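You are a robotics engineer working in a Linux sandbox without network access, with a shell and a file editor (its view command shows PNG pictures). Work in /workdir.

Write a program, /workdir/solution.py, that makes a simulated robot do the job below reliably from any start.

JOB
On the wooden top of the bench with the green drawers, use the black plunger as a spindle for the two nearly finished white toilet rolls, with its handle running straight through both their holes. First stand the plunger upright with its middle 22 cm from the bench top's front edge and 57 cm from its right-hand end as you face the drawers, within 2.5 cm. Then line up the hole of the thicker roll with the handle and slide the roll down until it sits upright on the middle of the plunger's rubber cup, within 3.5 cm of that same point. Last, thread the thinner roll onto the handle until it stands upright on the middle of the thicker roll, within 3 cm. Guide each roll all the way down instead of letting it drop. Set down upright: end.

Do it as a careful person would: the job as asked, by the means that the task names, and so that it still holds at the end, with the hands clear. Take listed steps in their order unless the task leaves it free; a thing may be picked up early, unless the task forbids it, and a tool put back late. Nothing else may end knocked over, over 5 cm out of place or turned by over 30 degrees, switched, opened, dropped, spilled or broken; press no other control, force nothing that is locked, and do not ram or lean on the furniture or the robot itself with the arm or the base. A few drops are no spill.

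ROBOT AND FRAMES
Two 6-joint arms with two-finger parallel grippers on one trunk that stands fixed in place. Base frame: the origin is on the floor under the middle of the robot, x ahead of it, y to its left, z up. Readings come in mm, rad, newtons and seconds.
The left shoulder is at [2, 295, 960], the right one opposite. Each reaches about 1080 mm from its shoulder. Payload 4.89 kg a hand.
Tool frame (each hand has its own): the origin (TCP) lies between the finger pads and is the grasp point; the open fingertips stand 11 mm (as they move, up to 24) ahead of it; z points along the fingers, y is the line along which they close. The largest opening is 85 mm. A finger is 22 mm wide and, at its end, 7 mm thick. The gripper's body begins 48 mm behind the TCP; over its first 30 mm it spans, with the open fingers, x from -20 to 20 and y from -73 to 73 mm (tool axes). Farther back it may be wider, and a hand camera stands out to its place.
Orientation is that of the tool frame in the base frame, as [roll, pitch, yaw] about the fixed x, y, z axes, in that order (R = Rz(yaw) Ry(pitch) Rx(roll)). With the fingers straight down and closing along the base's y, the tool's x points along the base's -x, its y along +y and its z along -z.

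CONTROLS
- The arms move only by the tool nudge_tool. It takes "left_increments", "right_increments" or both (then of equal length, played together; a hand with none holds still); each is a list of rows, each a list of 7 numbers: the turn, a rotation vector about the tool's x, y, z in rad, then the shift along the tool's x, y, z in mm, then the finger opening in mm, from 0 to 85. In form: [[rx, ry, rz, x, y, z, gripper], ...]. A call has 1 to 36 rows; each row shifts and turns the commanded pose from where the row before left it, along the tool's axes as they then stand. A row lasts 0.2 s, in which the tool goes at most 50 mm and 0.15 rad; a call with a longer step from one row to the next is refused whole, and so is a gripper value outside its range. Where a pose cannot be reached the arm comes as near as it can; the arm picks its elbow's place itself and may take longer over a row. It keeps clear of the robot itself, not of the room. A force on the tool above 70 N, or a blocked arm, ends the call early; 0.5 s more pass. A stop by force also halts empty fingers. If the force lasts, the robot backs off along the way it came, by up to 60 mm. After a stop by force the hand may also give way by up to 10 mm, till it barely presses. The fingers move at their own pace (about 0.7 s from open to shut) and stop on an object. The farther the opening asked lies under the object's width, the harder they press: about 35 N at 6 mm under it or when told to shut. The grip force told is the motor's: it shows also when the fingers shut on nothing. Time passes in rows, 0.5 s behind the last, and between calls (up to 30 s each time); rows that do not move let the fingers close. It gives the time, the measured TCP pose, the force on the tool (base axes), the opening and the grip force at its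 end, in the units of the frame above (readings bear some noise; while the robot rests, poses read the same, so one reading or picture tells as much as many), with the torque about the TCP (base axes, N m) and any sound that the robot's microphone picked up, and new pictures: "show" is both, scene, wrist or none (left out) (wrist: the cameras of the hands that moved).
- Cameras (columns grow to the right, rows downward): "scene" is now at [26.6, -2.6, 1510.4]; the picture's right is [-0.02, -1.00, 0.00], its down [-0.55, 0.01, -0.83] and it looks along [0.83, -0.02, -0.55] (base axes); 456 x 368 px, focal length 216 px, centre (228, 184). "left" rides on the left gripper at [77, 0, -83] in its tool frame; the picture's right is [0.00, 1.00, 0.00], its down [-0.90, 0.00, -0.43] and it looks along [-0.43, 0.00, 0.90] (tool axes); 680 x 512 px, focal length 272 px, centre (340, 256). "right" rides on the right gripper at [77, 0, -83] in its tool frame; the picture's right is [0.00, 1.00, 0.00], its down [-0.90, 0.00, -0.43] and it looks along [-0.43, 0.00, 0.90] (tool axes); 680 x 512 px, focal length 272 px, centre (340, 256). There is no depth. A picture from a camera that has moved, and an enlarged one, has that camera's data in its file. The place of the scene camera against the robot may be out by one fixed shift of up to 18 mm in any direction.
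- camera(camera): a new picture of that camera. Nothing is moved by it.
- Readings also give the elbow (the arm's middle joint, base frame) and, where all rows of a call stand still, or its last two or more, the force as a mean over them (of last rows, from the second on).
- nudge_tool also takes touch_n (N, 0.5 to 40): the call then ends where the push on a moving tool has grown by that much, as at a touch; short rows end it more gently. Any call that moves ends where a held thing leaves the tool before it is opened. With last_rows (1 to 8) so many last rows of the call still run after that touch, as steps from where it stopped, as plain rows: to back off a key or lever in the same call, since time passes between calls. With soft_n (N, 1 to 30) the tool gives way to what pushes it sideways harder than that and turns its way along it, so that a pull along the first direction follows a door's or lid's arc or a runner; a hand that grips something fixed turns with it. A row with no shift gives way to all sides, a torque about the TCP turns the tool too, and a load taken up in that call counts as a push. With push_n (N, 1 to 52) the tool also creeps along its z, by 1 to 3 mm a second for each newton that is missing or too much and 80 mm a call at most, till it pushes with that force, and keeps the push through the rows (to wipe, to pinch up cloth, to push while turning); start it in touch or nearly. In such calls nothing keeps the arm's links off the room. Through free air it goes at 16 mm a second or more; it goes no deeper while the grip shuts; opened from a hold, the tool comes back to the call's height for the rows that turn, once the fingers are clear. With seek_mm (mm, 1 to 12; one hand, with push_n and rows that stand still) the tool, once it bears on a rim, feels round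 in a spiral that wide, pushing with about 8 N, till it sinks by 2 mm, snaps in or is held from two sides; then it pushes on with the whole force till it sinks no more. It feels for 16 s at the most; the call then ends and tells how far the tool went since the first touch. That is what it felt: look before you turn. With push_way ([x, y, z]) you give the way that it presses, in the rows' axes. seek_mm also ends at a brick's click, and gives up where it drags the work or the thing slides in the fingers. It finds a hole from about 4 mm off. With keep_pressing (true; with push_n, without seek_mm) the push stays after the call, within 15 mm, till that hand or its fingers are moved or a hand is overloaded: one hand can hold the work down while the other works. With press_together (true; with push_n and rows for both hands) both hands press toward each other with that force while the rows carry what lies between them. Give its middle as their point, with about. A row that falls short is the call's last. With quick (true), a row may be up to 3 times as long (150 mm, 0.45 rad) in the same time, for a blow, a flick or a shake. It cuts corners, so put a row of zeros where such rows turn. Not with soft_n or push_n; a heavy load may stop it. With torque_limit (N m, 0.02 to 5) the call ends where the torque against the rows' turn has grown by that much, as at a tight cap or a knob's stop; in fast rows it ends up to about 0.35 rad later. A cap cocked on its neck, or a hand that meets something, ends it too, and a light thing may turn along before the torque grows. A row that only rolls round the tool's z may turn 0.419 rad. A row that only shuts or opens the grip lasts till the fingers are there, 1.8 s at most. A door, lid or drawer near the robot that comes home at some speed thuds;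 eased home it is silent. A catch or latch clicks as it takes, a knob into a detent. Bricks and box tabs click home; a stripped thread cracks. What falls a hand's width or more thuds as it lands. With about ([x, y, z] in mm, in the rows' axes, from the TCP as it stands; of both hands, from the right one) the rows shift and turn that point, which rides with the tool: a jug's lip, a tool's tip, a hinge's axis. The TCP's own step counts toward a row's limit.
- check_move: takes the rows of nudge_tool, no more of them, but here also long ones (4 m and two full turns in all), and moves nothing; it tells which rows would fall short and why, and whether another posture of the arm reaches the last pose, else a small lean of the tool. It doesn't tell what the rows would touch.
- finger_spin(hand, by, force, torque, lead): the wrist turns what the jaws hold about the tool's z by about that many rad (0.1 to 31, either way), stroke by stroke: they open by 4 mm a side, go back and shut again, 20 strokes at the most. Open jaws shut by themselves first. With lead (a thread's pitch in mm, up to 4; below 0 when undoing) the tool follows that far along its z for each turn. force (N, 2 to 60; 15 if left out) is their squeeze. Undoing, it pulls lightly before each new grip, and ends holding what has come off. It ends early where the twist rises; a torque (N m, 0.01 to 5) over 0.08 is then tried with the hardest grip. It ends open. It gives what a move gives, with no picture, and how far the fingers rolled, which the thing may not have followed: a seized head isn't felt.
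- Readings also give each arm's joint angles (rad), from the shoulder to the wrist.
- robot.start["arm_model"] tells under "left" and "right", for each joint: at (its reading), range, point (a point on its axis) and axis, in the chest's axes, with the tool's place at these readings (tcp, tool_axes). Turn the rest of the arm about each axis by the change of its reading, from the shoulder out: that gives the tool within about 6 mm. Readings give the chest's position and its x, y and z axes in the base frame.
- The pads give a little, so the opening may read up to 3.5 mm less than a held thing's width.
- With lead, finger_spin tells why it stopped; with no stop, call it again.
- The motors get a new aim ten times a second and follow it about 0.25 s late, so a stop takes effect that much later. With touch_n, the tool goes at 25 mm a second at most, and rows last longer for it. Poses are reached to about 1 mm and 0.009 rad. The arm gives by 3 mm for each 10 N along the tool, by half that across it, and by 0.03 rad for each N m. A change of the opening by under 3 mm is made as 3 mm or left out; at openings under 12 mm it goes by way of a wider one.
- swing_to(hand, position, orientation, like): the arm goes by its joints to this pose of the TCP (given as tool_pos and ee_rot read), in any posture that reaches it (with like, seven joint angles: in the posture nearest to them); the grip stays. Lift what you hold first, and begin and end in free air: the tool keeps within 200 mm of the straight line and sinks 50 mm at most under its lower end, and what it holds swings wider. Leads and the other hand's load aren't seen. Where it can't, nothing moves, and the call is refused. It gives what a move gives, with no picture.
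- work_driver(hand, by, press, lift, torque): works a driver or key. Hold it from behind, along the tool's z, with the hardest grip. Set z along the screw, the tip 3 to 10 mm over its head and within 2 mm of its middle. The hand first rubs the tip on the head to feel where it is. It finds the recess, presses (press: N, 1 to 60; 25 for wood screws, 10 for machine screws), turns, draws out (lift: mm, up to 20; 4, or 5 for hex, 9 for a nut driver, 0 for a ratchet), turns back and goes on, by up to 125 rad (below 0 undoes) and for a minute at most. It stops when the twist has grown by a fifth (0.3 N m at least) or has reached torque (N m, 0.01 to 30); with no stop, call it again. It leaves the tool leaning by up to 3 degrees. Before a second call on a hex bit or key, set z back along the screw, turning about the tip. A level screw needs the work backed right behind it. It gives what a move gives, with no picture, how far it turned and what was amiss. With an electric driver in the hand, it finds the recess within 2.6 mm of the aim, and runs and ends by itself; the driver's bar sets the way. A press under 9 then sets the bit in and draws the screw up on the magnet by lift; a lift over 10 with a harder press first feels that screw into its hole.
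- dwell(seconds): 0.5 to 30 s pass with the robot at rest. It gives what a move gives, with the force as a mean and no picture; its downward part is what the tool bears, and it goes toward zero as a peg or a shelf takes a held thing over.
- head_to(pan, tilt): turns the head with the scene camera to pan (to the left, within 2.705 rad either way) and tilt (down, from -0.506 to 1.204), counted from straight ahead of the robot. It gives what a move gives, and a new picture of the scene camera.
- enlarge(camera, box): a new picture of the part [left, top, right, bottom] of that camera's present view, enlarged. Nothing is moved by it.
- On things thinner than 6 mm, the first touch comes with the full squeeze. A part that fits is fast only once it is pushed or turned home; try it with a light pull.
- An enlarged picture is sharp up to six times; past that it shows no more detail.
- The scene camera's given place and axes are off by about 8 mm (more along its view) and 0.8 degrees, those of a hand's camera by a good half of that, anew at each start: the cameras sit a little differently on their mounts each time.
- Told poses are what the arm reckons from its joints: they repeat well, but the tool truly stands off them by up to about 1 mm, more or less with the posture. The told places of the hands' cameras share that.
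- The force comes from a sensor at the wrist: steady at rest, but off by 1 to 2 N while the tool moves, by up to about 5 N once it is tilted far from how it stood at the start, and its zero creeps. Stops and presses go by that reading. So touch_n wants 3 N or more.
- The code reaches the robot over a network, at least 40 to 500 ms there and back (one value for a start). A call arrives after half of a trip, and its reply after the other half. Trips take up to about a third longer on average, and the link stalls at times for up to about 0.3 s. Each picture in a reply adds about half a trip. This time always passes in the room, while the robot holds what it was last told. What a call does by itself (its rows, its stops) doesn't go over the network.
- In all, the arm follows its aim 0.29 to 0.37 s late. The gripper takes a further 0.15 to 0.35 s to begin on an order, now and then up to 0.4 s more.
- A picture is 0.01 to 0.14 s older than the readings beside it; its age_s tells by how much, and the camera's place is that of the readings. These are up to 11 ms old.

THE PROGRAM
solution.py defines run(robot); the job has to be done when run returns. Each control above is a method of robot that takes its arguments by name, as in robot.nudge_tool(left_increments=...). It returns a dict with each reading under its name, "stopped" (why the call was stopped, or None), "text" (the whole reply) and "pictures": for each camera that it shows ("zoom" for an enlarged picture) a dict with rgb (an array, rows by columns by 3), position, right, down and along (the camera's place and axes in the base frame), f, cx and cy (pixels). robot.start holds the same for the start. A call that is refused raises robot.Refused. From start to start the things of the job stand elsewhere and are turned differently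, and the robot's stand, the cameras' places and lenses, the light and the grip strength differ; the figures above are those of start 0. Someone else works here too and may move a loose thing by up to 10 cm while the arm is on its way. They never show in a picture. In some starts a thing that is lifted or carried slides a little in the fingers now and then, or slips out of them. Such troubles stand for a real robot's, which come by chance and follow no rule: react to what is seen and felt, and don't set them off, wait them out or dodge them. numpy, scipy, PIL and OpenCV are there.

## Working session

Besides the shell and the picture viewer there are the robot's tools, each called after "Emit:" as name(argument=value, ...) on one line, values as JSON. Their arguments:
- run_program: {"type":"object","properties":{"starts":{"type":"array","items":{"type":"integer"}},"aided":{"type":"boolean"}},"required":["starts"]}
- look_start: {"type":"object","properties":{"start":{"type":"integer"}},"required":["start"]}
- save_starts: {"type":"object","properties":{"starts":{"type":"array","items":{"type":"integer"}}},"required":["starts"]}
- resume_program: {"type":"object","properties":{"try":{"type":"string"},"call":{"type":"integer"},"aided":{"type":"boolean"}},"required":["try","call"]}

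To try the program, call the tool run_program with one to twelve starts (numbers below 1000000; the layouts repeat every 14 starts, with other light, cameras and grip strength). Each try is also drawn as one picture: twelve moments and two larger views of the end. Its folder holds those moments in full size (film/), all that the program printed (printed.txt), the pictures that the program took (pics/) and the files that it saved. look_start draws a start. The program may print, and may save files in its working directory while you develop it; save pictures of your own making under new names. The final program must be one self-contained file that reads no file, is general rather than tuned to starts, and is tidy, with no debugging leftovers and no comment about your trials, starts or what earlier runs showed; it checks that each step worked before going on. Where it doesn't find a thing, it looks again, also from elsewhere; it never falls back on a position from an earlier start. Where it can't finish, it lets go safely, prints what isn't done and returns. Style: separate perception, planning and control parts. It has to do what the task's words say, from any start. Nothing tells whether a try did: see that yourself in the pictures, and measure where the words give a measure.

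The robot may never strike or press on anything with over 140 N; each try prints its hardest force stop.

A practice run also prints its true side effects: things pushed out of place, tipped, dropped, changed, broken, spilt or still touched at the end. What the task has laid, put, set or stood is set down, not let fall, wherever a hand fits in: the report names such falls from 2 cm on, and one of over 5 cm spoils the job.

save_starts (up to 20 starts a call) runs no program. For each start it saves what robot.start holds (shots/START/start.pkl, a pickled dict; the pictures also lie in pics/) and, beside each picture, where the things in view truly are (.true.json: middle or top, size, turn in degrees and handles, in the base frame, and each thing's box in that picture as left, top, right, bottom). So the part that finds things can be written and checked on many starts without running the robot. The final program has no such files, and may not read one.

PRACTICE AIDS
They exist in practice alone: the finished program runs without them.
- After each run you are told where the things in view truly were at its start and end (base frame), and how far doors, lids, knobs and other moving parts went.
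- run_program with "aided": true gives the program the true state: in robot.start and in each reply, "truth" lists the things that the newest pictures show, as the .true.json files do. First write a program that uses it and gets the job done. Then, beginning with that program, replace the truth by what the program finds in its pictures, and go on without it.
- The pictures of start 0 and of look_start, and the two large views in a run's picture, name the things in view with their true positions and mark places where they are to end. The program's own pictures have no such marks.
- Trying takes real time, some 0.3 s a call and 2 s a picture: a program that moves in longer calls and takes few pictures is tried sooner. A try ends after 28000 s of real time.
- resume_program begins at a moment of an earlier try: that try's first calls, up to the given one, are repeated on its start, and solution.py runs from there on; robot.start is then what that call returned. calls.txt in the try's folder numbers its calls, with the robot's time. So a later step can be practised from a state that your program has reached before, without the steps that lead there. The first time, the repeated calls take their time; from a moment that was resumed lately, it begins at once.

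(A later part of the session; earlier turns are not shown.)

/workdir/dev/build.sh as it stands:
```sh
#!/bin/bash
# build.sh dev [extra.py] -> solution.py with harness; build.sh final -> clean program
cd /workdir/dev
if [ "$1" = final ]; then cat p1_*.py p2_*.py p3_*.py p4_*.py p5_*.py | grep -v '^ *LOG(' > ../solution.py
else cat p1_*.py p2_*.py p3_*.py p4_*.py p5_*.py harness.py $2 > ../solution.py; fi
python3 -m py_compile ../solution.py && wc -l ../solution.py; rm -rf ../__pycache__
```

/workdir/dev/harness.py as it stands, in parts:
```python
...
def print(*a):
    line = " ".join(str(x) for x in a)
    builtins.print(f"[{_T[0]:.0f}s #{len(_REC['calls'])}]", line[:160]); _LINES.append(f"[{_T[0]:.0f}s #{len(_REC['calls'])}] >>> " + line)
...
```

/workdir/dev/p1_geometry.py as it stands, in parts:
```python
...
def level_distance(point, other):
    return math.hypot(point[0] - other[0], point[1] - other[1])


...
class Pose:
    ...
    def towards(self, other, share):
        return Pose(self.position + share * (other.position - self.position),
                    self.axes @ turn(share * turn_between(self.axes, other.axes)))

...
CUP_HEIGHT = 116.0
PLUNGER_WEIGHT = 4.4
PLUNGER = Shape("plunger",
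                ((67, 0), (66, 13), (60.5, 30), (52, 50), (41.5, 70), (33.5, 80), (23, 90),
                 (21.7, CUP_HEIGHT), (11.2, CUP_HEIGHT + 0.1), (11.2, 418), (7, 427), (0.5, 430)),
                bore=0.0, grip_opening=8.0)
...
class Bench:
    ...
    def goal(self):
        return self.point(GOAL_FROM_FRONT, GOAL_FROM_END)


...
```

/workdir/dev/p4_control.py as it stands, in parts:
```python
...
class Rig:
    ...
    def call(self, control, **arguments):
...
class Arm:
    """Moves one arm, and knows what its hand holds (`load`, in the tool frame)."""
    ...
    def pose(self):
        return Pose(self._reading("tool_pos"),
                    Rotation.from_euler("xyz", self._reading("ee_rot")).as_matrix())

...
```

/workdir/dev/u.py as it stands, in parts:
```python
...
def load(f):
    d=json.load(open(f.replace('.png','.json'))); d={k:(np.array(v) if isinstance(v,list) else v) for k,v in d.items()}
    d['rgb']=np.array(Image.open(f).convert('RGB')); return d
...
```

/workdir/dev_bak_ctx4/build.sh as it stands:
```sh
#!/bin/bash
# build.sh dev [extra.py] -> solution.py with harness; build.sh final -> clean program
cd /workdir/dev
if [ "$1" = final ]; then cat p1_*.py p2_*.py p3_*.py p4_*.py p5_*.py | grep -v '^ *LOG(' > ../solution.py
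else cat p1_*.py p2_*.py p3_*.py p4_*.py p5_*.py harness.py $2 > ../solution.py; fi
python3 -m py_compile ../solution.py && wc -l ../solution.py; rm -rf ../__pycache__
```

```bash
cd /workdir/dev; sed -n 128,206p p2_perception.py
```

```text
    error = np.zeros(6)
    along = unit(project(error[:3], error[3:], ahead) - project(error[:3], error[3:]))
    outward = np.c_[along[:, 1], -along[:, 0]]
    shifts = np.mgrid[-11:11.1, -11:11.1, -15:15.1:1.5].reshape(3, -1).T
    pixels = project(shifts[:, None], error[3:])
    contrast = sample(grey, pixels + 5 * outward) - sample(grey, pixels - 5 * outward)
    error[:3] = shifts[np.clip(contrast, -50, 50).mean(axis=1).argmax()]
    spread = np.array([4, 4, 4, 0.006, 0.006, 0.006])
    for reach in (7, 5, 3, 3):
        pixels = project(error[:3], error[3:])
        steps = np.arange(-reach - 0.5, reach + 0.6, 0.25)
        profile = sample(grey, pixels[:, None] + outward[:, None] * steps[:, None])
        rise = profile[:, 4:] - profile[:, :-4]
        near = np.abs(np.arange(rise.shape[1]) - rise.argmax(axis=1)[:, None]) < 7
        weight = np.maximum(rise - 0.5 * rise.max(axis=1, keepdims=True), 0) * near + 1e-9
        found = pixels + outward * (weight @ steps[2:-2] / weight.sum(axis=1))[:, None]
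        clear = (rise.max(axis=1) > 8) & ((pixels > 3) & (pixels < 2 * centre - 3)).all(axis=1)

        def misses(guess):
            return ((project(guess[:3], guess[3:]) - found) * outward).sum(axis=1)[clear]

        error = least_squares(lambda guess: np.r_[misses(guess), 0.3 * guess / spread], error,
                              loss="cauchy", f_scale=reach / 6, x_scale=spread).x
    return error if (np.abs(misses(error)) < 0.6).sum() > len(points) / 2 else None


def find_bench(views, near=None):
    """The bench top from the step in colour along its front edge and its right-hand end."""
    def contrast(corners, yaws, front, gap):
        inward = np.c_[np.cos(yaws), np.sin(yaws), 0 * yaws][:, None]
        leftward = np.cross(UP, inward)
        along, across = (leftward, inward) if front else (inward, leftward)
        points = corners[:, None] + along * np.linspace(10, 900 if front else 380, 60)[:, None]
        total, count = 0.0, 15.0
        for view in views:
            (inner, seen), (outer, too) = (view.project(points + side * gap * across)
                                           for side in (1, -1))
            step = sample(view.yellowness, inner) - sample(view.yellowness, outer)
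            total = total + (np.clip(step, -0.25, 0.25) * (seen & too)).sum(axis=1)
            count = count + (seen & too).sum(axis=1)
        return total / count

    if near is None:
        bench = Bench(np.array([650.0, -500.0, BENCH_HEIGHT]), 0.0)
        stages = ((240, 0.3, 500, 16), (24, 0.03, 24, 8))
    else:
        bench = near
        stages = ((45, 0.05, 45, 7), (6, 0.008, 6, 2.5))
    for depth, swing, width, gap in stages:
        shifts, swings = np.mgrid[-depth:depth:31j, -swing:swing:21j].reshape(2, -1)
        yaws = bench.yaw + swings
        corners = bench.point(shifts, 450) - 450 * np.c_[-np.sin(yaws), np.cos(yaws), 0 * yaws]
        front = contrast(corners, yaws, True, gap)
        bench = Bench(corners[front.argmax()], yaws[front.argmax()])
        corners = bench.point(0, np.linspace(-width, width, 101))
        end = contrast(corners, np.full(len(corners), bench.yaw), False, gap)
        bench = Bench(corners[end.argmax()], bench.yaw)
    return bench if min(front.max(), end.max()) > 0.035 else None


class Outline:
    """The edges of one shape in one view, for many places (feet and axes) at once."""

    def __init__(self, shape, view, feet, axes, spacing=7.0):
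        self.feet, self.axes = feet[:, None], axes[:, None]
        self.eye = view.position
        offsets = self.eye - self.feet
        self.eye_height = (offsets * self.axes).sum(axis=-1)
        beside = offsets - self.eye_height[..., None] * self.axes
        self.eye_radius = np.linalg.norm(beside, axis=-1) + 1e-6
        self.facing = beside / self.eye_radius[..., None]
        self.sideways = np.cross(self.axes, self.facing)
        parts = [self._side(low, high, spacing)
                 for low, high in zip(shape.profile, shape.profile[1:]) if high[1] - low[1] > 5]
        parts.append(self._rim(shape.radius, 0, -1, spacing))
        if shape.bore:
            parts.append(self._rim(*shape.profile[-1], 1, spacing))
        self.outer_count = sum(part[0].shape[1] for part in parts)
```

```bash
cd /workdir/dev; cat p3_planning.py
```

```text
# ======================================================================================
# Planning: reach, clearance, routes, grips and places
# ======================================================================================

# The furniture round the bench top, in the bench's own axes.
CUPBOARD_FROM_FRONT = 295.0
CUPBOARD_ABOVE_TOP = 485.0
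ROOM_PAST_END = 150.0

ROBOT_TRUNK = np.array([(0, 0, z, 115) for z in range(900, 1560, 90)], float)

WIDE_OPEN = 85.0
ROUTE_MARGIN = 18.0
GRIP_MARGIN = 4.0
AMPLE_ROOM = 35.0
APPROACH = (170.0, 120.0, 80.0, 45.0, 0.0)
ROLL_GRIP_HEIGHT = 72.0
HANDLE_GRIP_HEIGHT = 230.0
LIFT = 55.0
OVER_HANDLE = 32.0
TIPPING_ALLOWED = 0.09


class Setback(Exception):
    """A step didn't go as planned; the job looks again and goes on from what it sees."""

    def __init__(self, reason, lost=None):
        super().__init__(reason)
        self.lost = lost


class ArmModel:
    """The kinematics and the bulk of one arm."""

    def __init__(self, model, chest, tool):
        self.used = [index for index, axis in enumerate(model["axis"]) if any(axis)]
        self.zero, limits, points, axes = (np.array(model[name], float)[self.used]
                                           for name in ("at", "range", "point", "axis"))
        self.low, self.high = limits.T
        self.points = chest.position + points @ chest.axes.T
        self.axes = unit(axes) @ chest.axes.T
        self.tool = tool

    def _frames(self, joints):
        """The joints' points and axes, and the tool's pose."""
        rotation, shift = np.eye(3), np.zeros(3)
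        points, axes = np.empty((2, len(joints), 3))
        for index, step in enumerate(turn(self.axes * (joints - self.zero)[:, None])):
            point = self.points[index]
            points[index], axes[index] = rotation @ point + shift, rotation @ self.axes[index]
            shift = shift + rotation @ (point - step @ point)
            rotation = rotation @ step
        return points, axes, Pose(rotation @ self.tool.position + shift, rotation @ self.tool.axes)

    def tool_at(self, joints):
        return self._frames(joints)[2]

    def solve(self, pose, joints):
        """The joint angles for the pose that lie next to the given ones, or None.

        The last joint goes the other way round where it can't reach the pose the short way.
        """
        lever = 300.0
        for _ in range(25):
            points, axes, tool = self._frames(joints)
            miss = np.r_[pose.position - tool.position,
                         lever * tool.axes @ turn_between(tool.axes, pose.axes)]
            if np.linalg.norm(miss) < 1:
                return joints
            effect = np.c_[np.cross(axes, tool.position - points), lever * axes]
            step = np.linalg.solve(effect @ effect.T + 50 * np.eye(len(joints)), effect @ miss)
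            joints = joints + step * min(1, 0.4 / np.abs(step).max())
            joints = np.r_[np.clip(joints, self.low, self.high)[:5], math.remainder(joints[5], math.tau)]
        return None

    def has_play(self, joints, angle, distance):
        """Whether the joints keep the angle from their limits, and the hand the distance from the arm."""
        points, _, tool = self._frames(joints)
        forearm = np.c_[np.vstack([np.linspace(points[2], points[3], 12), points[4]]), np.full(13, 46)]
        hand = hand_balls(WIDE_OPEN)
        play = np.minimum(joints - self.low, self.high - joints)
        return (play[:5].min() > angle and play[5] > angle / 3
                and gap_between(placed(hand[hand[:, 2] > -125], tool), forearm) > distance)

    @staticmethod
    def awkwardness(joints):
        """How far the wrist is from straight, and how far the elbow is stretched."""
        return abs(joints[4] - math.pi / 2) + 0.3 * abs(joints[5]) + max(0, 0.8 - joints[2])

    def balls(self, joints):
        points, _, tool = self._frames(joints)
        _, shoulder, elbow, forearm_end, wrist, flange = points
        inward = unit(wrist - forearm_end)
        knuckle = flange - 100 * tool.axes[:, 2]
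        links = ((shoulder, elbow + 131 * inward, 60), (elbow + 131 * inward, elbow, 62),
                 (elbow, forearm_end, 45), (forearm_end - 25 * inward, wrist, 46),
                 (wrist + (wrist - knuckle) / 4, knuckle, 46),
                 (knuckle - 25 * tool.axes[:, 2], knuckle, 46))
        return np.vstack([np.linspace(np.r_[start, radius], np.r_[end, radius],
                                      int(np.linalg.norm(end - start) / 45) + 2)
                          for start, end, radius in links])


@dataclass(frozen=True, eq=False)
class Limb:
    """An arm as the planner sees it; `load` is what it holds, in the tool frame."""
    name: str
    model: ArmModel
    joints: np.ndarray
    pose: Pose
    opening: float
    load: Thing = None

    def at(self, pose):
        """The same arm at another pose, or None where that is out of reach."""
        joints = self.model.solve(pose, self.joints)
        return None if joints is None else replace(self, joints=joints, pose=pose)

    def along(self, poses):
        """The arm at each of the poses of one move; None where it can't follow."""
        limb = self.at(poses[0])
        yield limb
        for pose in poses[1:]:
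            before, limb = limb, limb.at(pose)
            yield limb if limb and abs(limb.joints[5] - before.joints[5]) < math.pi else None

    def holding(self, load):
        return replace(self, load=load, opening=load.shape.grip_opening + 6)

    def balls(self):
        return np.vstack([self.model.balls(self.joints), placed(hand_balls(self.opening), self.pose)])


def gap_between(balls, others):
    return (cdist(balls[:, :3], others[:, :3]) - balls[:, 3:] - others[:, 3]).min()


@dataclass(frozen=True, eq=False)
class Room:
    """All that an arm has to keep clear of. Until the clutter is known, the bench counts as full."""
    bench: Bench
    clutter: Clutter = None
    things: tuple = ()
    other_arm: np.ndarray = None

    def without(self, *shapes):
        return replace(self, things=tuple(t for t in self.things if t.shape not in shapes))

    def furniture_gaps(self, balls):
        def from_corner(first, second):
            return np.where((first > 0) & (second > 0), np.hypot(first, second),
                            np.maximum(first, second))

        front, end, height = self.bench.local(balls[:, :3]).T
        gaps = [from_corner(-10 - front, height), BENCH_DEPTH - front, end + ROOM_PAST_END,
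                from_corner(CUPBOARD_FROM_FRONT - front, CUPBOARD_ABOVE_TOP - height)]
        if self.clutter is None:
            gaps.append(from_corner(50 - front, height - PLUNGER.height))
        return np.min(gaps, axis=0) - balls[:, 3]

    def loose_gaps(self, balls):
        gaps = [thing.distance(balls[:, :3]) for thing in self.things]
        if self.clutter is not None:
            gaps.append(self.clutter.distance(balls[:, :3]))
        return np.min(gaps + [np.full(len(balls), np.inf)], axis=0) - balls[:, 3]

    def gaps(self, limb, resting=False):
        """The arm's distances from the furniture and from all else. A resting load may touch down."""
        balls = limb.balls()
        furniture = self.furniture_gaps(balls).min()
        if limb.load is not None:
            load = limb.load.carried_by(limb.pose).balls()
            balls = np.vstack([balls, load])
            if not resting:
                furniture = min(furniture, self.furniture_gaps(load).min())
        robot = ROBOT_TRUNK if self.other_arm is None else np.vstack([ROBOT_TRUNK, self.other_arm])
        return furniture, min(self.loose_gaps(balls).min(), gap_between(balls, robot) - 20)

    def clearance(self, limb):
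        return min(self.gaps(limb))

    def merit(self, limb, poses, resting=False):
        """How roomy and easy the worst of these poses is; None where one of them won't do."""
        merits = []
        for moved in limb.along(poses):
            if moved is None or not limb.model.has_play(moved.joints, 0.25, 44):
                return None
            furniture, rest = self.gaps(moved, resting)
            if min(furniture, rest) < GRIP_MARGIN:
                return None
            merits.append(min(rest, 2 * furniture, AMPLE_ROOM) - 9 * limb.model.awkwardness(moved.joints))
        return min(merits)


def sweep(room, limb, goal, margin):
    """The arm after a straight move to the goal, or None where that isn't clear."""
    shares = np.linspace(0, 1, limb.pose.steps_to(goal, 20, 0.1) + 1)[1:]
    for moved in limb.along([limb.pose.towards(goal, share) for share in shares]):
        if not (moved and limb.model.has_play(moved.joints, 0.05, 38) and room.clearance(moved) >= margin):
            return None
    return moved


def plan_route(room, limb, goal):
    """The poses of a short, clear way to the goal over a few turning points, or None."""
    arrival = limb.at(goal)
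    if arrival is None or room.clearance(arrival) < GRIP_MARGIN - 1:
        return None
    margin = min(ROUTE_MARGIN, room.clearance(limb) - 2, room.clearance(arrival) - 2)

    def turning_points(pose, other):
        front, _, height = room.bench.local(pose.position)
        levels = {height, height + 90, 330, 520, room.bench.local(other.position)[2]}
        fronts = {front, min(front - 120, -90), *((front - 50, 140, 80) if limb.load else ())}
        return [pose.shifted(room.bench.axes @ (new_front - front, 0, level - height))
                for level in levels if level >= height for new_front in fronts]

    def cost(poses):
        """The way's length; a load should also go level or plumb, and stay over the bench."""
        places = room.bench.local(np.array([pose.position for pose in poses]))
        legs = np.abs(np.diff(places, axis=0))
        slanting = np.minimum(np.hypot(legs[:, 0], legs[:, 1]), legs[:, 2]).sum()
        outside = np.maximum(75 - places[:, 0], 0).sum()
        return np.linalg.norm(legs, axis=1).sum() + (1.5 * slanting + 10 * outside if limb.load else 0)

    def half_turn(first, last):
        """A pose in between that leads a long turn of the wrist the right way round."""
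        if abs(arrival.joints[5] - limb.joints[5]) < 2:
            return []
        axes = limb.model.tool_at((limb.joints + arrival.joints) / 2).axes
        return [Pose((first.position + last.position) / 2, axes)]

    ends = itertools.product(turning_points(limb.pose, goal), turning_points(goal, limb.pose))
    ways = [[limb.pose, first, *half_turn(first, last), last, goal] for first, last in ends]
    swept = {}
    for way in sorted(ways, key=cost):
        reached = limb
        for leg in itertools.pairwise(way):
            if leg not in swept:
                swept[leg] = sweep(room, reached, leg[1], margin)
            reached = swept[leg]
            if reached is None:
                break
        else:
            return [b for a, b in itertools.pairwise(way) if a.steps_to(b, 0.1, 0.001) > 1]
    return None


def stood_off(grip, distance):
    """A pose on the way in to a grip: behind it and above it."""
    return grip.shifted(distance * unit(0.7 * UP - grip.axes[:, 2]))


def upright_pose(load, foot, heading):
    """The tool's pose, pointing along the heading, at which its load stands upright on `foot`."""
    across = unit(np.array([0, 1, 0]) - load.axis[1] * load.axis)
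    in_tool = np.column_stack([np.cross(across, load.axis), across, load.axis])
    axes = turn(math.radians(heading) * UP) @ in_tool.T
    return Pose(foot - axes @ load.foot, axes)


def off_bench(point):
    """The point, raised until fingers that point down keep off the bench."""
    return point + max(0.0, BENCH_HEIGHT + 32 - point[2]) * UP


def possible_grips(thing, height, steep):
    """Pairs of a tool pose and its drawback. Only the grips that aren't steep pass the handle."""
    if thing.is_lying:
        for dip, extra, lean, skew in itertools.product(
                (38, 24, 12, 0), (0, 12, -15, -30, -45), (0, -15, 15), (0, -12, 12)):
            tilt = turn(math.radians(skew) * UP) @ turn(math.radians(lean) * thing.axis)
            yield (Pose(off_bench(thing.at(height + extra)), tilt @ tool_axes(-UP, dip, thing.axis)),
                   max(0, 24 - dip) + abs(extra) / 2 + abs(lean) + 2 * abs(skew))
        return
    dips = ((55, 0), (68, 0), (80, 0), (90, 0)) if steep else ((40, 0), (32, 2), (25, 8))
    for (dip, drawback), heading in itertools.product(dips, range(-165, 181, 15)):
        if dip >= 80 or abs(heading) <= 90:
            yield Pose(thing.at(height + 8 * steep), tool_axes(bearing(heading), dip)), drawback


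@dataclass(frozen=True, eq=False)
class Picking:
    """How an arm takes a thing: its fingers' spread, and its stops on the way in to the grip."""
    arm: str
    grip: Pose
    spread: float
    approach: tuple


@dataclass(frozen=True, eq=False)
class Placing:
    """Where a load is stood, and the heading of the hand that brings it down."""
    foot: np.ndarray
    threading: bool = False
    heading: float = 0.0

    @property
    def rise(self):
        """From how far above its place the load comes straight down."""
        return BENCH_HEIGHT + PLUNGER.height + OVER_HANDLE - self.foot[2] if self.threading else LIFT

    def pose(self, load, height=0.0):
        return upright_pose(load, self.foot + height * UP, self.heading)


def best_of(options):
    """Of pairs of a merit and a plan, the best one; None where there are none."""
    return max(options, key=lambda option: option[0], default=None)


def plan_picking(room, limb, shape, grip):
    """The best way in to the grip with its merit, or None."""
    spreads = [WIDE_OPEN, 2 * shape.radius + 14] if shape.bore else [WIDE_OPEN]
    limb, options = limb.at(grip), []
    if limb is None:
        return None
    for spread, approach in itertools.product(spreads, (APPROACH, APPROACH[2:])):
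        poses = [stood_off(grip, distance) for distance in approach[::-1]] + [grip.shifted(LIFT * UP)]
        merit = room.merit(replace(limb, opening=spread), poses)
        if merit is not None:
            options.append((merit - 10 * (spread < WIDE_OPEN) - 25 * (approach != APPROACH),
                            Picking(limb.name, grip, spread, approach)))
    return best_of(options)


def plan_placing(room, limb, place):
    """The best way to bring the arm's load down on the place with its merit, or None."""
    options = []
    for heading in range(-60, 61, 15):
        placing = replace(place, heading=heading)
        poses = [placing.pose(limb.load, share * place.rise) for share in (1, 0.5, 0)]
        tipped = Pose(poses[-1].position, poses[-1].axes @ turn((0, -TIPPING_ALLOWED, 0)))
        lowering = room.merit(limb, poses + [tipped], resting=True)
        if lowering is not None:
            leaving = room.merit(replace(limb, load=None, opening=WIDE_OPEN),
                                 [stood_off(poses[-1], distance) for distance in APPROACH[::2]])
            if leaving is not None:
                options.append((min(lowering, leaving), placing))
    return best_of(options)


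def plan_transfer(pick_room, place_room, limbs, thing, grips, place):
    """The best picking and placing for taking the thing to the place, or None."""
    candidates = [(drawback + 0.04 * abs(grip.position[1] - limb.model.points[0, 1]), limb, grip)
                  for limb, (grip, drawback) in itertools.product(limbs, grips)]
    best_merit, best, placings = -math.inf, None, {}
    for drawback, limb, grip in sorted(candidates, key=lambda candidate: candidate[0]):
        if 2 * AMPLE_ROOM - drawback < best_merit:
            break
        picking = plan_picking(pick_room, limb, thing.shape, grip)
        if picking is None or picking[0] + AMPLE_ROOM - drawback < best_merit:
            continue
        load = thing.relative_to(grip).centred()
        key = limb.name, tuple(np.round(load.foot / 3))
        if key not in placings:
            placings[key] = plan_placing(place_room, limb.holding(load), place)
        if placings[key] is not None and picking[0] + placings[key][0] - drawback > best_merit:
            best_merit, best = picking[0] + placings[key][0] - drawback, (picking[1], placings[key][1])
    return best


def plan_shifting(room, limbs, roll, shift):
    """The best picking, from either end, with which a lying roll can be laid down further on, or None."""
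    if room.loose_gaps(roll.shifted(shift).balls()).min() < ROUTE_MARGIN:
        return None
    options = []
    for limb, end in itertools.product(limbs, (roll, roll.reversed())):
        for grip, drawback in possible_grips(end, ROLL_GRIP_HEIGHT, steep=False):
            picking = plan_picking(room, limb, roll.shape, grip)
            laying = picking and plan_picking(room, limb, roll.shape, grip.shifted(shift))
            if laying and (laying[1].spread, laying[1].approach) == (WIDE_OPEN, APPROACH):
                options.append((picking[0] + laying[0] - drawback, picking[1]))
    return best_of(options)[1] if options else None


def plan_watching(room, limb, target, heading):
    """Poses from which the arm's camera sees the target, best across the other hand's heading."""
    options = []
    for side, distance, dip in itertools.product(range(-90, 91, 10), (170, 240, 400), (30, 45)):
        pose = Pose(target - distance * bearing(side) + (dip - 30) / 60 * distance * UP,
                    tool_axes(bearing(side), dip))
        merit = room.merit(limb, [pose])
        if merit is not None:
            crossing = abs(math.sin(math.radians(side - heading)))
            options.append((merit + 40 * crossing + 40 * (crossing > 0.75) - distance / 20 - dip / 10, pose))
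    return [pose for _, pose in sorted(options, key=lambda option: -option[0])]


def fits_down(room, limb, placing):
    """Whether the arm keeps off the furniture, and the hand off the handle, with the load set down."""
    down = limb.at(placing.pose(limb.load))
    if down is None or room.gaps(down, resting=True)[0] < GRIP_MARGIN:
        return False
    hand = hand_balls(limb.opening)
    body = placed(hand[hand[:, 2] < -50], down.pose)
    beside = np.linalg.norm((body[:, :3] - placing.foot)[:, :2], axis=1) - body[:, 3]
    return not placing.threading or beside.min() > PLUNGER.radius_at(PLUNGER.height / 2) - 1


def free_travel(room, limb, shift):
    """How much of the shift the arm itself can make, in mm, without coming near the furniture."""
    room, limb = replace(room, things=()), replace(limb, load=None)
    margin = min(GRIP_MARGIN, room.clearance(limb) - 2)
    shares = (share for share in np.linspace(1, 0.05, 20)
              if sweep(room, limb, limb.pose.shifted(share * shift), margin))
    return next(shares, 0.0) * np.linalg.norm(shift)


def free_spots(room, roll):
    """Some places for the roll with room all round, off the goal and the edge; the best first."""
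    spots = room.bench.point(*np.mgrid[90:220:20, 120:1000:20]).reshape(-1, 3)
    space = np.minimum(room.loose_gaps(np.c_[spots + 10 * UP, np.zeros(len(spots))]),
                       np.linalg.norm(spots - room.bench.goal, axis=1) - PLUNGER.radius)
    merits = np.minimum(space, 100) - 0.1 * np.linalg.norm((spots - roll.middle)[:, :2], axis=1)
    chosen = []
    for index in np.argsort(-merits):
        if space[index] > 55 and all(level_distance(spots[index], other) > 70
                                     for other in (roll.foot, *chosen)):
            chosen.append(spots[index])
    return chosen[:8]
```

```bash
cd /workdir/dev; cat p4_control.py p5_job.py; 
```

```text
# ======================================================================================
# Control: the arms
# ======================================================================================

TOUCH = 4.0


class Rig:
    """The robot's two arms, and its newest readings."""

    def __init__(self, robot):
        self.robot = robot
        self.readings = robot.start
        self.arms = {name: Arm(self, name) for name in ("left", "right")}

    def call(self, control, **arguments):
        try:
            reply = getattr(self.robot, control)(**arguments)
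        except self.robot.Refused as refusal:
            raise Setback(f"{control} was refused: {refusal}") from refusal
        if "left_tool_pos" in reply:
            self.readings = reply
        return reply

    @property
    def limbs(self):
        return [arm.limb for arm in self.arms.values()]

    def other(self, arm):
        return next(other for other in self.arms.values() if other is not arm)

    def view(self, camera, picture):
        """The picture as a view in which the arms hide what lies behind them."""
        error = self.arms[camera].mount_error if camera in self.arms else np.zeros(6)
        return View(picture, error).blocked_by(np.vstack([limb.balls() for limb in self.limbs]))

    def look_round(self, pan, tilt):
        return self.view("scene", self.call("head_to", pan=pan, tilt=tilt)["pictures"]["scene"])


class Arm:
    """Moves one arm, and knows what its hand holds (`load`, in the tool frame)."""

    def __init__(self, rig, name):
        self.rig, self.name = rig, name
        start = rig.readings
        chest = Pose(np.array(start["chest position"]), np.array(start["chest axes"]).T)
        self.model = ArmModel(start["arm_model"][name], chest, self.pose)
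        self.mount_error = np.zeros(6)
        self.opening = self.spread = WIDE_OPEN
        self.load = None
        self._empty_force = np.zeros(3)

    def _reading(self, name):
        return np.array(self.rig.readings[f"{self.name}_{name}"], float)

    @property
    def pose(self):
        return Pose(self._reading("tool_pos"),
                    Rotation.from_euler("xyz", self._reading("ee_rot")).as_matrix())

    @property
    def limb(self):
        return Limb(self.name, self.model, self._reading("joint angles")[self.model.used], self.pose,
                    min(float(self._reading("finger_gap")), WIDE_OPEN), self.load)

    @property
    def held(self):
        return self.load.carried_by(self.pose)

    @property
    def borne_weight(self):
        return (self._empty_force - self._reading("ft_force"))[2]

    def picture(self):
        return self.rig.call("camera", camera=self.name)["pictures"][self.name]

    def look(self):
        return self.rig.view(self.name, self.picture())

    def _play(self, poses, **options):
        """Go through the poses, a row to each, and come to rest. Returns why it stopped, or None."""
        rows = [[*turn_between(a.axes, b.axes), *((b.position - a.position) @ a.axes), self.opening]
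                for a, b in itertools.pairwise([self.pose, *poses, poses[-1]])]
        for first in range(0, len(rows), 36):
            increments = {f"{self.name}_increments": np.array(rows[first:first + 36]).tolist()}
            stopped = self.rig.call("nudge_tool", **increments, **options)["stopped"]
            self._check_hold(stopped)
            if stopped:
                return stopped
        return None

    def _check_hold(self, stopped):
        if self.load is not None and ("left the tool" in (stopped or "") or not self._feels_thing()):
            lost, self.load = self.held, None
            raise Setback(f"the {lost.shape.name} has slipped out of the fingers", lost)

    def _feels_thing(self):
        return self._reading("finger_gap") > self.opening + 1.5 and self._reading("grasp_force") > 1.5

    def move(self, goal, gently=False):
        """A straight move that starts and ends softly."""
        start = self.pose
        pace = 0.55 if gently or self.load is not None else 1.0
        steps = start.steps_to(goal, 30 * pace, 0.09 * pace)
        shares = (1 - np.cos(np.linspace(0, math.pi, steps + 1)[1:])) / 2
        stopped = self._play([start.towards(goal, share) for share in shares])
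        if stopped or self.pose.steps_to(goal, 5, 0.04) > 1:
            raise Setback(f"the {self.name} arm didn't arrive: {stopped or 'it fell short'}")

    def feel(self, goal, step):
        """A slow, straight move that ends early at a touch. Returns whether there was one."""
        start = self.pose
        shares = np.linspace(0, 1, start.steps_to(goal, step, 0.04) + 1)[1:]
        stopped = self._play([start.towards(goal, share) for share in shares], touch_n=TOUCH)
        if stopped and "blocked" in stopped:
            raise Setback(f"the {self.name} arm is blocked")
        return stopped is not None

    def lower(self, distance, step):
        return self.feel(self.pose.shifted(-distance * UP), step)

    def _set_fingers(self, opening):
        self.opening = opening
        self.rig.call("nudge_tool", **{f"{self.name}_increments": [[0.0] * 6 + [opening]]})

    def grip(self, thing):
        self._empty_force = self._reading("ft_force")
        self._set_fingers(thing.shape.grip_opening)
        if not self._feels_thing():
            raise Setback(f"the fingers have missed the {thing.shape.name}")
        self.load = thing.relative_to(self.pose).centred()

    def release(self, spread=None):
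        """Open the fingers to the spread, or else as far as they were open before the grip."""
        self.load, self.spread = None, spread or self.spread
        if self.opening != self.spread:
            self._set_fingers(self.spread)


# ======================================================================================
# The job
# ======================================================================================

# Viewpoints as (arm, from the front edge, from the right end, height, heading, dip).
CALIBRATION_VIEWS = ((-80, 530, 30), (-120, 560, 20), (-60, 600, 35))
FRONT_VIEWS = (("right", -25, 400, 450, 0, 90), ("right", -25, 100, 450, 0, 90),
               ("left", -50, 700, 450, 0, 90), ("left", -25, 1000, 450, 0, 90))
CLOSE_VIEWS = (("right", 130, 400, 340, 0, 85), ("right", 110, 170, 340, 0, 85))
SPARE_VIEWS = (("right", -60, 480, 340, -20, 65), ("right", -70, 100, 300, 30, 55),
               ("left", -70, 680, 340, 20, 60), ("left", -70, 1000, 340, -35, 55))
RESTING_PLACES = (("right", -90, 200, 420, 0, 45), ("left", -90, 950, 420, 0, 45))

ROLLS = (THICK_ROLL, THIN_ROLL)
STEPS = (PLUNGER, *ROLLS)
GOAL_TOLERANCE = 12.0
MAX_ROUNDS = 16
MAX_REPEATS = 6


class Job:
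    """Looks at the bench, does the first step that is still open, and looks again."""

    def __init__(self, robot):
        self.rig = Rig(robot)
        self.bench = None
        self.clutter = None
        self.things = {}
        self.last_known = {}
        self.calibrated = set()
        self.set_down = set()
        self.tried_grips = []
        self.setbacks = collections.Counter()

    # ---- moving about ----

    def room(self, arm=None):
        other = None if arm is None else self.rig.other(arm).limb.balls()
        return Room(self.bench, self.clutter, tuple(self.things.values()), other)

    def travel(self, arm, goal):
        """Take a clear way to the goal. Returns whether there was one."""
        route = plan_route(self.room(arm), arm.limb, goal)
        for pose in route or ():
            arm.move(pose)
        return route is not None

    def go_to(self, name, from_front, from_end, height, heading, dip):
        axes = self.bench.axes @ tool_axes(bearing(heading), dip)
        return self.travel(self.rig.arms[name],
                           Pose(self.bench.point(from_front, from_end, height), axes))

    def views_from(self, viewpoints):
        return [self.rig.arms[place[0]].look() for place in viewpoints if self.go_to(*place)]

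    def rest(self):
        for place in RESTING_PLACES:
            self.go_to(*place)

    def withdraw(self, arm):
        """Straight up, which is clear of all that stands on the bench wherever it has got to."""
        rise = BENCH_HEIGHT + PLUNGER.height + 100 - arm.pose.position[2]
        if rise > 10:
            arm.move(arm.pose.shifted(free_travel(self.room(arm), arm.limb, rise * UP) * UP), gently=True)

    # ---- looking ----

    def locate_bench(self):
        views = [self.rig.view(*item) for item in self.rig.robot.start["pictures"].items()]
        self.bench = find_bench(views)
        for pan, tilt in ((-0.3, 0.75), (0.2, 0.7), (-0.55, 0.6)):
            if self.bench is None:
                views.append(self.rig.look_round(pan, tilt))
                self.bench = find_bench(views)
        if self.bench is None:
            raise Setback("the bench isn't in sight")

    def calibrate(self, name, from_end):
        arm = self.rig.arms[name]
        for from_front, height, dip in CALIBRATION_VIEWS:
            if self.go_to(name, from_front, from_end, height, 0, dip):
                error = find_mount_error(arm.picture())
                if error is not None:
                    arm.mount_error = error
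                    self.calibrated.add(name)
                    return
        print(f"The {name} camera couldn't be calibrated; its told place is used.")

    def survey(self):
        """Find the bench, the three things and the clutter anew."""
        if self.bench is None:
            self.locate_bench()
        for name, from_end in (("left", 850), ("right", 300)):
            if name not in self.calibrated:
                self.calibrate(name, from_end)
        views = self.views_from(FRONT_VIEWS)
        things = find_things(views, self.bench)
        if any(shape not in things for shape in STEPS):
            views += self.views_from(SPARE_VIEWS)
            things = find_things(views, self.bench, thorough=True)
        if PLUNGER not in things:
            raise Setback("the plunger isn't to be seen standing on the bench")
        self.things, self.clutter = things, Clutter(views, self.bench, things.values())
        close = self.views_from(CLOSE_VIEWS)
        self.rest()
        bench = find_bench(close if len(close) > 1 else close + views, self.bench)
        if bench is None:
            raise Setback("the bench's edges aren't to be seen")
        self.bench, views = bench, views + close
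        things.update(find_things(views, bench, thorough=True))
        self.things = {shape: with_same_top(thing, self.last_known.get(shape, thing))
                       for shape, thing in things.items()}
        self.last_known.update(self.things)
        self.clutter = Clutter(views, bench, self.things.values())

    def confirm(self, thing, views):
        """Refine a resting thing's place; it must still be about where it was."""
        others = balls_of(other for other in self.things.values() if other.shape is not thing.shape)
        thing, match = refit_resting(thing, [view.blocked_by(others) for view in views])
        LOG("confirm", thing=thing, match=match, colour=colour_of(thing, views, self.bench))
        if match < LEAST_MATCH:
            raise Setback(f"the {thing.shape.name} is no longer where it was")
        self.things[thing.shape] = thing
        return thing

    def measure_load(self, arm):
        """See from both hands how the load sits in the fingers. Returns the two views."""
        views = [arm.look(), self.rig.other(arm).look()]
        held, match = refit_held(arm.load, arm.pose, arm.limb.opening, views)
        LOG("held", thing=held, match=match)
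        if match < LEAST_MATCH:
            raise Setback(f"it isn't clear how the {held.shape.name} sits in the fingers")
        arm.load = held.relative_to(arm.pose)
        return [view.blocked_by(held.balls()) for view in views]

    # ---- taking and placing ----

    def plan(self, pick_room, place_room, thing, height, place, steep=False):
        """Plan a transfer. Each earlier try of a grip counts against it."""
        grips = [(grip, drawback + 25 * sum(grip.steps_to(tried, 15, 0.1) == 1
                                            for tried in self.tried_grips))
                 for grip, drawback in possible_grips(thing, height, steep)]
        return plan_transfer(pick_room, place_room, self.rig.limbs, thing, grips, place)

    def post_watcher(self, arm, load, picking, placing):
        """Set the other hand where its camera sees the placing from the side."""
        watcher = self.rig.other(arm)
        poses = [arm.pose, picking.grip, stood_off(picking.grip, picking.approach[0]),
                 stood_off(placing.pose(load), APPROACH[0]),
                 *(placing.pose(load, share * placing.rise) for share in (0, 0.5, 1))]
        limbs = [arm.limb.at(pose) for pose in poses]
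        swept = np.vstack([limb.balls() for limb in limbs if limb is not None]) + (0, 0, 0, 20)
        height = max(0.7 * placing.rise + 65, 220 if load.shape is PLUNGER else 170)
        for pose in plan_watching(replace(self.room(), other_arm=swept), watcher.limb,
                                  placing.foot + height * UP, placing.heading)[:8]:
            if self.travel(watcher, pose):
                return
        raise Setback("there is no place to watch from")

    def pick(self, arm, thing, picking):
        """Bring the hand to the thing, looking again at each stop, and grip it."""
        if not self.travel(arm, stood_off(picking.grip, picking.approach[0])):
            raise Setback(f"there is no clear way to the {thing.shape.name}")
        arm.release(picking.spread)
        planned = thing.middle
        for distance in (*picking.approach[1:], 0.0):
            thing = self.confirm(thing, [arm.look()])
            goal = stood_off(picking.grip.shifted(thing.middle - planned), distance)
            if arm.pose.steps_to(goal, 1.5, 0.02) > 1:
                arm.move(goal, gently=True)
        arm.grip(thing)
        del self.things[thing.shape]
        self.set_down.discard(thing.shape)

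    def is_threaded(self, arm):
        return PLUNGER in self.things and is_on_handle(arm.held, self.things[PLUNGER])

    def lift(self, arm):
        """Raise the load off the bench, or off the handle."""
        clear = PLUNGER.height + OVER_HANDLE if self.is_threaded(arm) else LIFT
        rise = BENCH_HEIGHT + clear - arm.held.balls()[:, 2].min() + 14
        if rise > 5:
            arm.move(arm.pose.shifted(rise * UP))

    def carry_roll(self, arm, placing):
        """Take the roll to above its place: low over the bench, and up only next to the plunger."""
        self.lift(arm)
        if placing.threading:
            self.confirm(self.things[PLUNGER], [self.rig.other(arm).look()])
            inward = (placing.foot - arm.held.middle) * (1, 1, 0)
            spare = np.linalg.norm(inward) - 150
            if spare > 20:
                self.travel(arm, arm.pose.shifted(spare * unit(inward)))
        if not self.travel(arm, placing.pose(arm.load, placing.rise)):
            raise Setback(f"there is no clear way with the {arm.load.shape.name}")

    def carry_plunger(self, arm, placing):
        """Take it along by feel: where it slides down onto the bench, it is lifted anew."""
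        for _ in range(6):
            self.lift(arm)
            route = plan_route(self.room(arm), arm.limb, placing.pose(arm.load, placing.rise))
            if route is None:
                raise Setback("there is no clear way with the plunger")
            if not any(arm.feel(pose, step=10) for pose in route):
                return
            if arm.borne_weight < PLUNGER_WEIGHT / 2:
                print("The plunger has slid down in the fingers.")
                landed = arm.held.shifted((BENCH_HEIGHT - arm.held.foot[2]) * UP)
                arm.load = landed.relative_to(arm.pose)
        raise Setback("the plunger keeps touching something")

    def line_up(self, arm, placing):
        """Bring the load upright and right over its place. Returns the height that is left."""
        for _ in range(4):
            views = self.measure_load(arm)
            height = arm.held.foot[2] - placing.foot[2]
            over_tip = placing.threading and height > placing.rise - OVER_HANDLE - 5
            if over_tip:
                self.confirm(self.things[PLUNGER], views)
            if placing.threading:
                placing = replace(placing, foot=self.things[PLUNGER].at(SEAT_HEIGHT[arm.load.shape]))
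            if not fits_down(self.room(), arm.limb, placing):
                raise Setback(f"the {arm.load.shape.name} has shifted too far in the fingers")
            leeway = 2 if height < 6 else 1
            if (level_distance(arm.held.foot, placing.foot) < leeway * (2.5 if placing.threading else 4)
                    and arm.held.lean < 1.5 + leeway):
                break
            arm.move(placing.pose(arm.load, max(height, placing.rise - 10 if over_tip else 15)))
        return arm.held.foot[2] - placing.foot[2]

    def guide_down(self, arm, placing):
        """Lower the load in stages, lining it up before each, until its place bears it."""
        touches = 0
        for _ in range(14):
            height = self.line_up(arm, placing)
            above_tip = height - placing.rise + OVER_HANDLE
            entering = placing.threading and above_tip > -15
            # Each further touch counts for more against the height that the cameras tell.
            if height < 2 + 4 * min(touches, 3):
                return
            if entering and touches:
                arm.move(placing.pose(arm.load, placing.rise))
                touches = 0
            elif entering:
                touches = int(arm.lower(above_tip + 40, step=4))
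            elif height > 70:
                arm.move(arm.pose.shifted(-min(height - 40, 140) * UP), gently=True)
                touches = 0
            else:
                # The thinner roll can be pressed into the other one's hole with hardly any force.
                beyond = 1.0 if placing.threading and arm.load.shape is THIN_ROLL else 6.0
                touches += arm.lower(height + beyond, step=2)
        raise Setback(f"the {arm.load.shape.name} won't go down")

    def let_go(self, arm):
        thing = arm.held
        arm.release(WIDE_OPEN)
        self.things[thing.shape] = self.last_known[thing.shape] = thing
        self.set_down.add(thing.shape)
        arm.move(stood_off(arm.pose, APPROACH[0]), gently=True)

    def transfer(self, thing, picking, placing):
        arm = self.rig.arms[picking.arm]
        LOG("plan", plan=(picking.arm, np.round(picking.grip.position), np.round(picking.grip.axes[:, 2], 2), picking.spread, np.round(placing.foot), placing.heading))
        self.tried_grips.append(picking.grip)
        self.post_watcher(arm, thing.relative_to(picking.grip).centred(), picking, placing)
        self.pick(arm, thing, picking)
        carry = self.carry_plunger if thing.shape is PLUNGER else self.carry_roll
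        carry(arm, placing)
        self.guide_down(arm, placing)
        self.let_go(arm)

    # ---- the steps ----

    def stand_aside(self, roll):
        """Stand a roll on a free spot, where it is easy to take. Returns whether there was a way."""
        room = self.room().without(roll.shape)
        for spot, steep in itertools.product(free_spots(room, roll)[:4], (False, True)):
            plan = self.plan(room, room, roll, ROLL_GRIP_HEIGHT, Placing(spot), steep)
            if plan is not None:
                print(f"Standing the {roll.shape.name} on a free spot.")
                self.transfer(roll, *plan)
                return True
        return False

    def lay_aside(self, roll):
        """Lay a lying roll where it can be gripped for threading. Returns whether there was a way."""
        room = self.room().without(roll.shape)
        for spot in free_spots(room, roll)[:4]:
            shift = (spot - roll.middle) * (1, 1, 0)
            picking = (self.plan_threading(roll.shifted(shift))
                       and plan_shifting(room, self.rig.limbs, roll, shift))
            if picking:
                print(f"Laying the {roll.shape.name} on a free spot.")
                arm = self.rig.arms[picking.arm]
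                self.pick(arm, roll, picking)
                self.lift(arm)
                if not self.travel(arm, picking.grip.shifted(shift + LIFT * UP)):
                    raise Setback(f"there is no clear way with the {roll.shape.name}")
                arm.lower(LIFT + 1, step=3)
                self.let_go(arm)
                return True
        return False

    def make_room_for(self, thing, space):
        """Stand aside a loose roll that is within that space of the thing. Returns whether one was."""
        rolls = (self.things[shape] for shape in ROLLS if shape in self.things and shape is not thing.shape)
        return any(self.stand_aside(roll) for roll in rolls
                   if not is_on_handle(roll, self.things[PLUNGER])
                   and gap_between(roll.balls(), thing.balls()) < space)

    def stand_plunger(self):
        plunger = self.things[PLUNGER]
        if self.make_room_for(Thing(PLUNGER, self.bench.goal, UP), 10):
            return
        threaded = [shape for shape in ROLLS
                    if shape in self.things and is_on_handle(self.things[shape], plunger)]
        room = self.room().without(PLUNGER, *threaded)
        bare_from = max((SEAT_HEIGHT[shape] + shape.height for shape in threaded), default=0)
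        plan = self.plan(room, room, plunger, max(HANDLE_GRIP_HEIGHT, bare_from + 65),
                         Placing(self.bench.goal))
        if plan is None:
            raise Setback("there is no way to take the plunger to its spot")
        print("Standing the plunger on its spot.")
        for shape in threaded:
            del self.things[shape]
        self.transfer(plunger, *plan)

    def plan_threading(self, roll):
        plunger = self.things[PLUNGER]
        place_room = self.room().without(PLUNGER, THICK_ROLL, roll.shape)
        pick_room = place_room if is_on_handle(roll, plunger) else self.room().without(roll.shape)
        return self.plan(pick_room, place_room, roll, ROLL_GRIP_HEIGHT,
                         Placing(plunger.at(SEAT_HEIGHT[roll.shape]), threading=True))

    def thread(self, roll):
        """Thread the roll onto the handle. Returns whether there was a way."""
        plan = self.plan_threading(roll)
        if plan is not None:
            print(f"Threading the {roll.shape.name}.")
            self.transfer(roll, *plan)
        return plan is not None

    def work_on_roll(self, shape):
        """Thread the roll, or else make it easier to take. Upside down is the last resort."""
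        if shape not in self.things:
            raise Setback(f"the {shape.name} isn't to be seen on the bench")
        roll = self.things[shape]
        if not (self.thread(roll)
                or (roll.is_lying and self.lay_aside(roll))
                or self.stand_aside(roll)
                or self.make_room_for(roll, 50)
                or (roll.is_lying and self.thread(roll.reversed()))):
            raise Setback(f"no hand fits round the {shape.name}")

    def is_done(self, shape):
        """Whether the thing was set down by hand and is seen where it belongs."""
        if shape not in self.things or shape not in self.set_down:
            return False
        if shape is PLUNGER:
            return level_distance(self.things[shape].foot, self.bench.goal) < GOAL_TOLERANCE
        return is_on_handle(self.things[shape], self.things[PLUNGER])

    # ---- setbacks ----

    def put_away(self, arm):
        """Stand the plunger on its spot or a roll on a free one; failing that, on what is under it."""
        with self.setbacks_noted():
            self.measure_load(arm)
        with self.setbacks_noted():
            self.lift(arm)
            spots = [self.bench.goal] if arm.load.shape is PLUNGER else free_spots(self.room(), arm.held)
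            for spot in spots:
                _, placing = plan_placing(self.room(arm), arm.limb, Placing(spot)) or (0, None)
                if placing and self.travel(arm, placing.pose(arm.load, placing.rise)):
                    self.guide_down(arm, placing)
                    self.let_go(arm)
                    return
        if arm.load is not None:
            drop = max(arm.held.foot[2] - BENCH_HEIGHT + 8, 0)
            arm.lower(free_travel(self.room(arm), arm.limb, -drop * UP), step=3)

    def recover(self):
        """Empty both hands safely and lift them clear."""
        for arm in self.rig.arms.values():
            with self.setbacks_noted():
                if arm.load is not None:
                    self.put_away(arm)
            with self.setbacks_noted():
                arm.release()
        for arm in self.rig.arms.values():
            with self.setbacks_noted():
                if self.bench is not None:
                    self.withdraw(arm)
                arm.release(WIDE_OPEN)
        self.rig.call("dwell", seconds=1.5)

    def note(self, setback):
        print(f"Setback: {setback}.")
        self.setbacks[str(setback)] += 1
        if setback.lost is not None:
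            self.last_known[setback.lost.shape] = setback.lost

    @contextlib.contextmanager
    def setbacks_noted(self):
        try:
            yield
        except Setback as setback:
            self.note(setback)

    def run(self):
        shapes = STEPS
        for rounds_left in range(MAX_ROUNDS, -1, -1):
            try:
                self.survey()
                shapes = [shape for shape in STEPS if not self.is_done(shape)]
                if not shapes or not rounds_left:
                    break
                if shapes[0] is PLUNGER:
                    self.stand_plunger()
                else:
                    self.work_on_roll(shapes[0])
            except Setback as setback:
                self.note(setback)
                self.recover()
                if self.setbacks[str(setback)] >= MAX_REPEATS:
                    break
        if shapes:
            print("Not in place:", ", ".join(shape.name for shape in shapes))
        else:
            miss = level_distance(self.things[PLUNGER].foot, self.bench.goal)
            print(f"Done: the plunger stands {miss:.0f} mm from its spot, with both rolls on it.")


def run(robot):
    Job(robot).run()
```

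```bash
cd /workdir/dev; cat harness.py x_drop.py sub.py
```

```text
# ---------------- dev harness (not in the final program) ----------------
import pickle, time, builtins
np.set_printoptions(suppress=True)
_REC = dict(calls=[], log=[])
_NAMES = {"plunger": "plunger", "thicker roll": "toilet roll", "thinner roll": "roll end"}
_LINES = []
_TRUTH = {}
_T = [0.0]
MAX_ROUNDS = 9
def print(*a):
    line = " ".join(str(x) for x in a)
    builtins.print(f"[{_T[0]:.0f}s #{len(_REC['calls'])}]", line[:160]); _LINES.append(f"[{_T[0]:.0f}s #{len(_REC['calls'])}] >>> " + line)
def LOG(tag, **kw):
    text = ""
    th = kw.get("thing")
    if th is not None:
        text = f"{th.shape.name} {np.round(th.middle, 1)} lean {th.lean:.1f}"
        t = _TRUTH.get(_NAMES[th.shape.name])
        if t: text += f" ERR {np.round(th.middle - t['centre'], 1)} tilt {t['tilt']}"
    rest = {k: (round(float(v), 2) if isinstance(v, (float, np.floating)) else v) for k, v in kw.items() if k != "thing"}
    _LINES.append(f"[{_T[0]:.0f}s #{len(_REC['calls'])}] {tag} {text} {rest}".replace("np.float64", "").replace("np.float32", ""))
    _REC["log"].append((len(_REC["calls"]), tag, {k: ((v.shape.name, v.foot, v.axis) if isinstance(v, Thing) else v) for k, v in kw.items()}))
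class _Spy:
    def __init__(self, robot):
        self._r = robot; self.start = robot.start; self.Refused = robot.Refused
    def __getattr__(self, name):
        def call(**kw):
            r = getattr(self._r, name)(**kw)
            _T[0] = r.get("time", _T[0])
            for t in r.get("truth") or []: _TRUTH[t["name"]] = t
            light = {k: v for k, v in r.items() if k not in ("pictures", "text")}
            light["pictures"] = {c: {k: v for k, v in p.items() if k != "rgb"} for c, p in (r.get("pictures") or {}).items()}
            _REC["calls"].append((name, kw, light))
            if name == "nudge_tool":
                h = "left" if "left_increments" in kw else "right"
                _LINES.append(f"[{_T[0]:.0f}s #{len(_REC['calls'])}]     {h} rows {len(kw[h + '_increments'])} -> {np.round(r[h + '_tool_pos'])} gap {r[h + '_finger_gap']} {r[h + '_grasp_force']}N f {r[h + '_ft_force']} {'touch' if 'touch_n' in kw else ''} {(r['stopped'] or '')[:70]}")
            return r
        return call
def run(robot):
    t0 = time.process_time()
    job = Job(_Spy(robot))
    try:
        job.run()
    finally:
        _REC["errors"] = {n: a.mount_error for n, a in job.rig.arms.items()}
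        _REC["bench"] = job.bench and (job.bench.corner, job.bench.yaw)
        _REC["start"] = {k: v for k, v in robot.start.items() if k != "pictures"}
        pickle.dump(_REC, open("rec.pkl", "wb"))
        open("log.txt", "w").write("\n".join(_LINES) + f"\ncpu {time.process_time() - t0:.0f}\n")

# dev: force a drop once per run; the case is drawn from the start's readings
_orig_run = run
def run(robot):
    rng = np.random.default_rng(int(robot.start["pictures"]["scene"]["rgb"].astype(np.int64).sum()))
    shape, phase = (THICK_ROLL, THIN_ROLL)[rng.integers(2)], round(rng.uniform(0.3, 1.0), 2)
    done = []
    def drop(arm):
        done.append(1); print("FORCED DROP", shape.name, phase)
        arm.rig.call("nudge_tool", **{f"{arm.name}_increments": [[0.0] * 6 + [70.0]]})
        arm.rig.call("nudge_tool", **{f"{arm.name}_increments": [[0.0] * 6 + [arm.opening]]})
        lost, arm.load = arm.held, None
        raise Setback("forced", lost)
    old_move = Arm.move
    def move(self, goal, gently=False):
        if not done and self.load is not None and self.load.shape is shape:
            z0, z1 = self.pose.position[2], goal.position[2]
            if z1 - z0 > 200:
                old_move(self, self.pose.towards(goal, phase)); drop(self)
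        old_move(self, goal, gently)
    Arm.move = move
    _orig_run(robot)
def sub(f,pairs):
    s=open(f).read()
    for a,b in pairs:
        assert s.count(a)==1,(f,a,s.count(a))
        s=s.replace(a,b)
    open(f,'w').write(s)
def between(f,start,end,new):
    s=open(f).read(); a=s.index(start); b=s.index(end,a) if end else len(s)
    open(f,'w').write(s[:a]+new+s[b:])
```

```bash
cd /workdir/dev; sed -i 's/^PLUNGER_WEIGHT = 4.4/PLUNGER_WEIGHT = 3.7/' p1_geometry.py
cat > x_slide.py <<'EOF'

# dev: let the plunger slide down once while it is carried (own finger opening)
_orig_run = run
def run(robot):
    rng = np.random.default_rng(int(robot.start["pictures"]["scene"]["rgb"].astype(np.int64).sum()))
    done = []
    old_feel = Arm.feel
    def feel(self, goal, step):
        if not done and self.load is not None and self.load.shape is PLUNGER and level_distance(self.pose.position, goal.position) > 60:
            done.append(1)
            old_feel(self, self.pose.towards(goal, 0.3), step)
            print("FORCED SLIDE")
            self.rig.call("nudge_tool", **{f"{self.name}_increments": [[0.0] * 6 + [25.0]]})
            self.rig.call("nudge_tool", **{f"{self.name}_increments": [[0.0] * 6 + [self.opening]]})
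        return old_feel(self, goal, step)
    Arm.feel = feel
    _orig_run(robot)
EOF
./build.sh dev x_slide.py
```

```text
1785 ../solution.py
```

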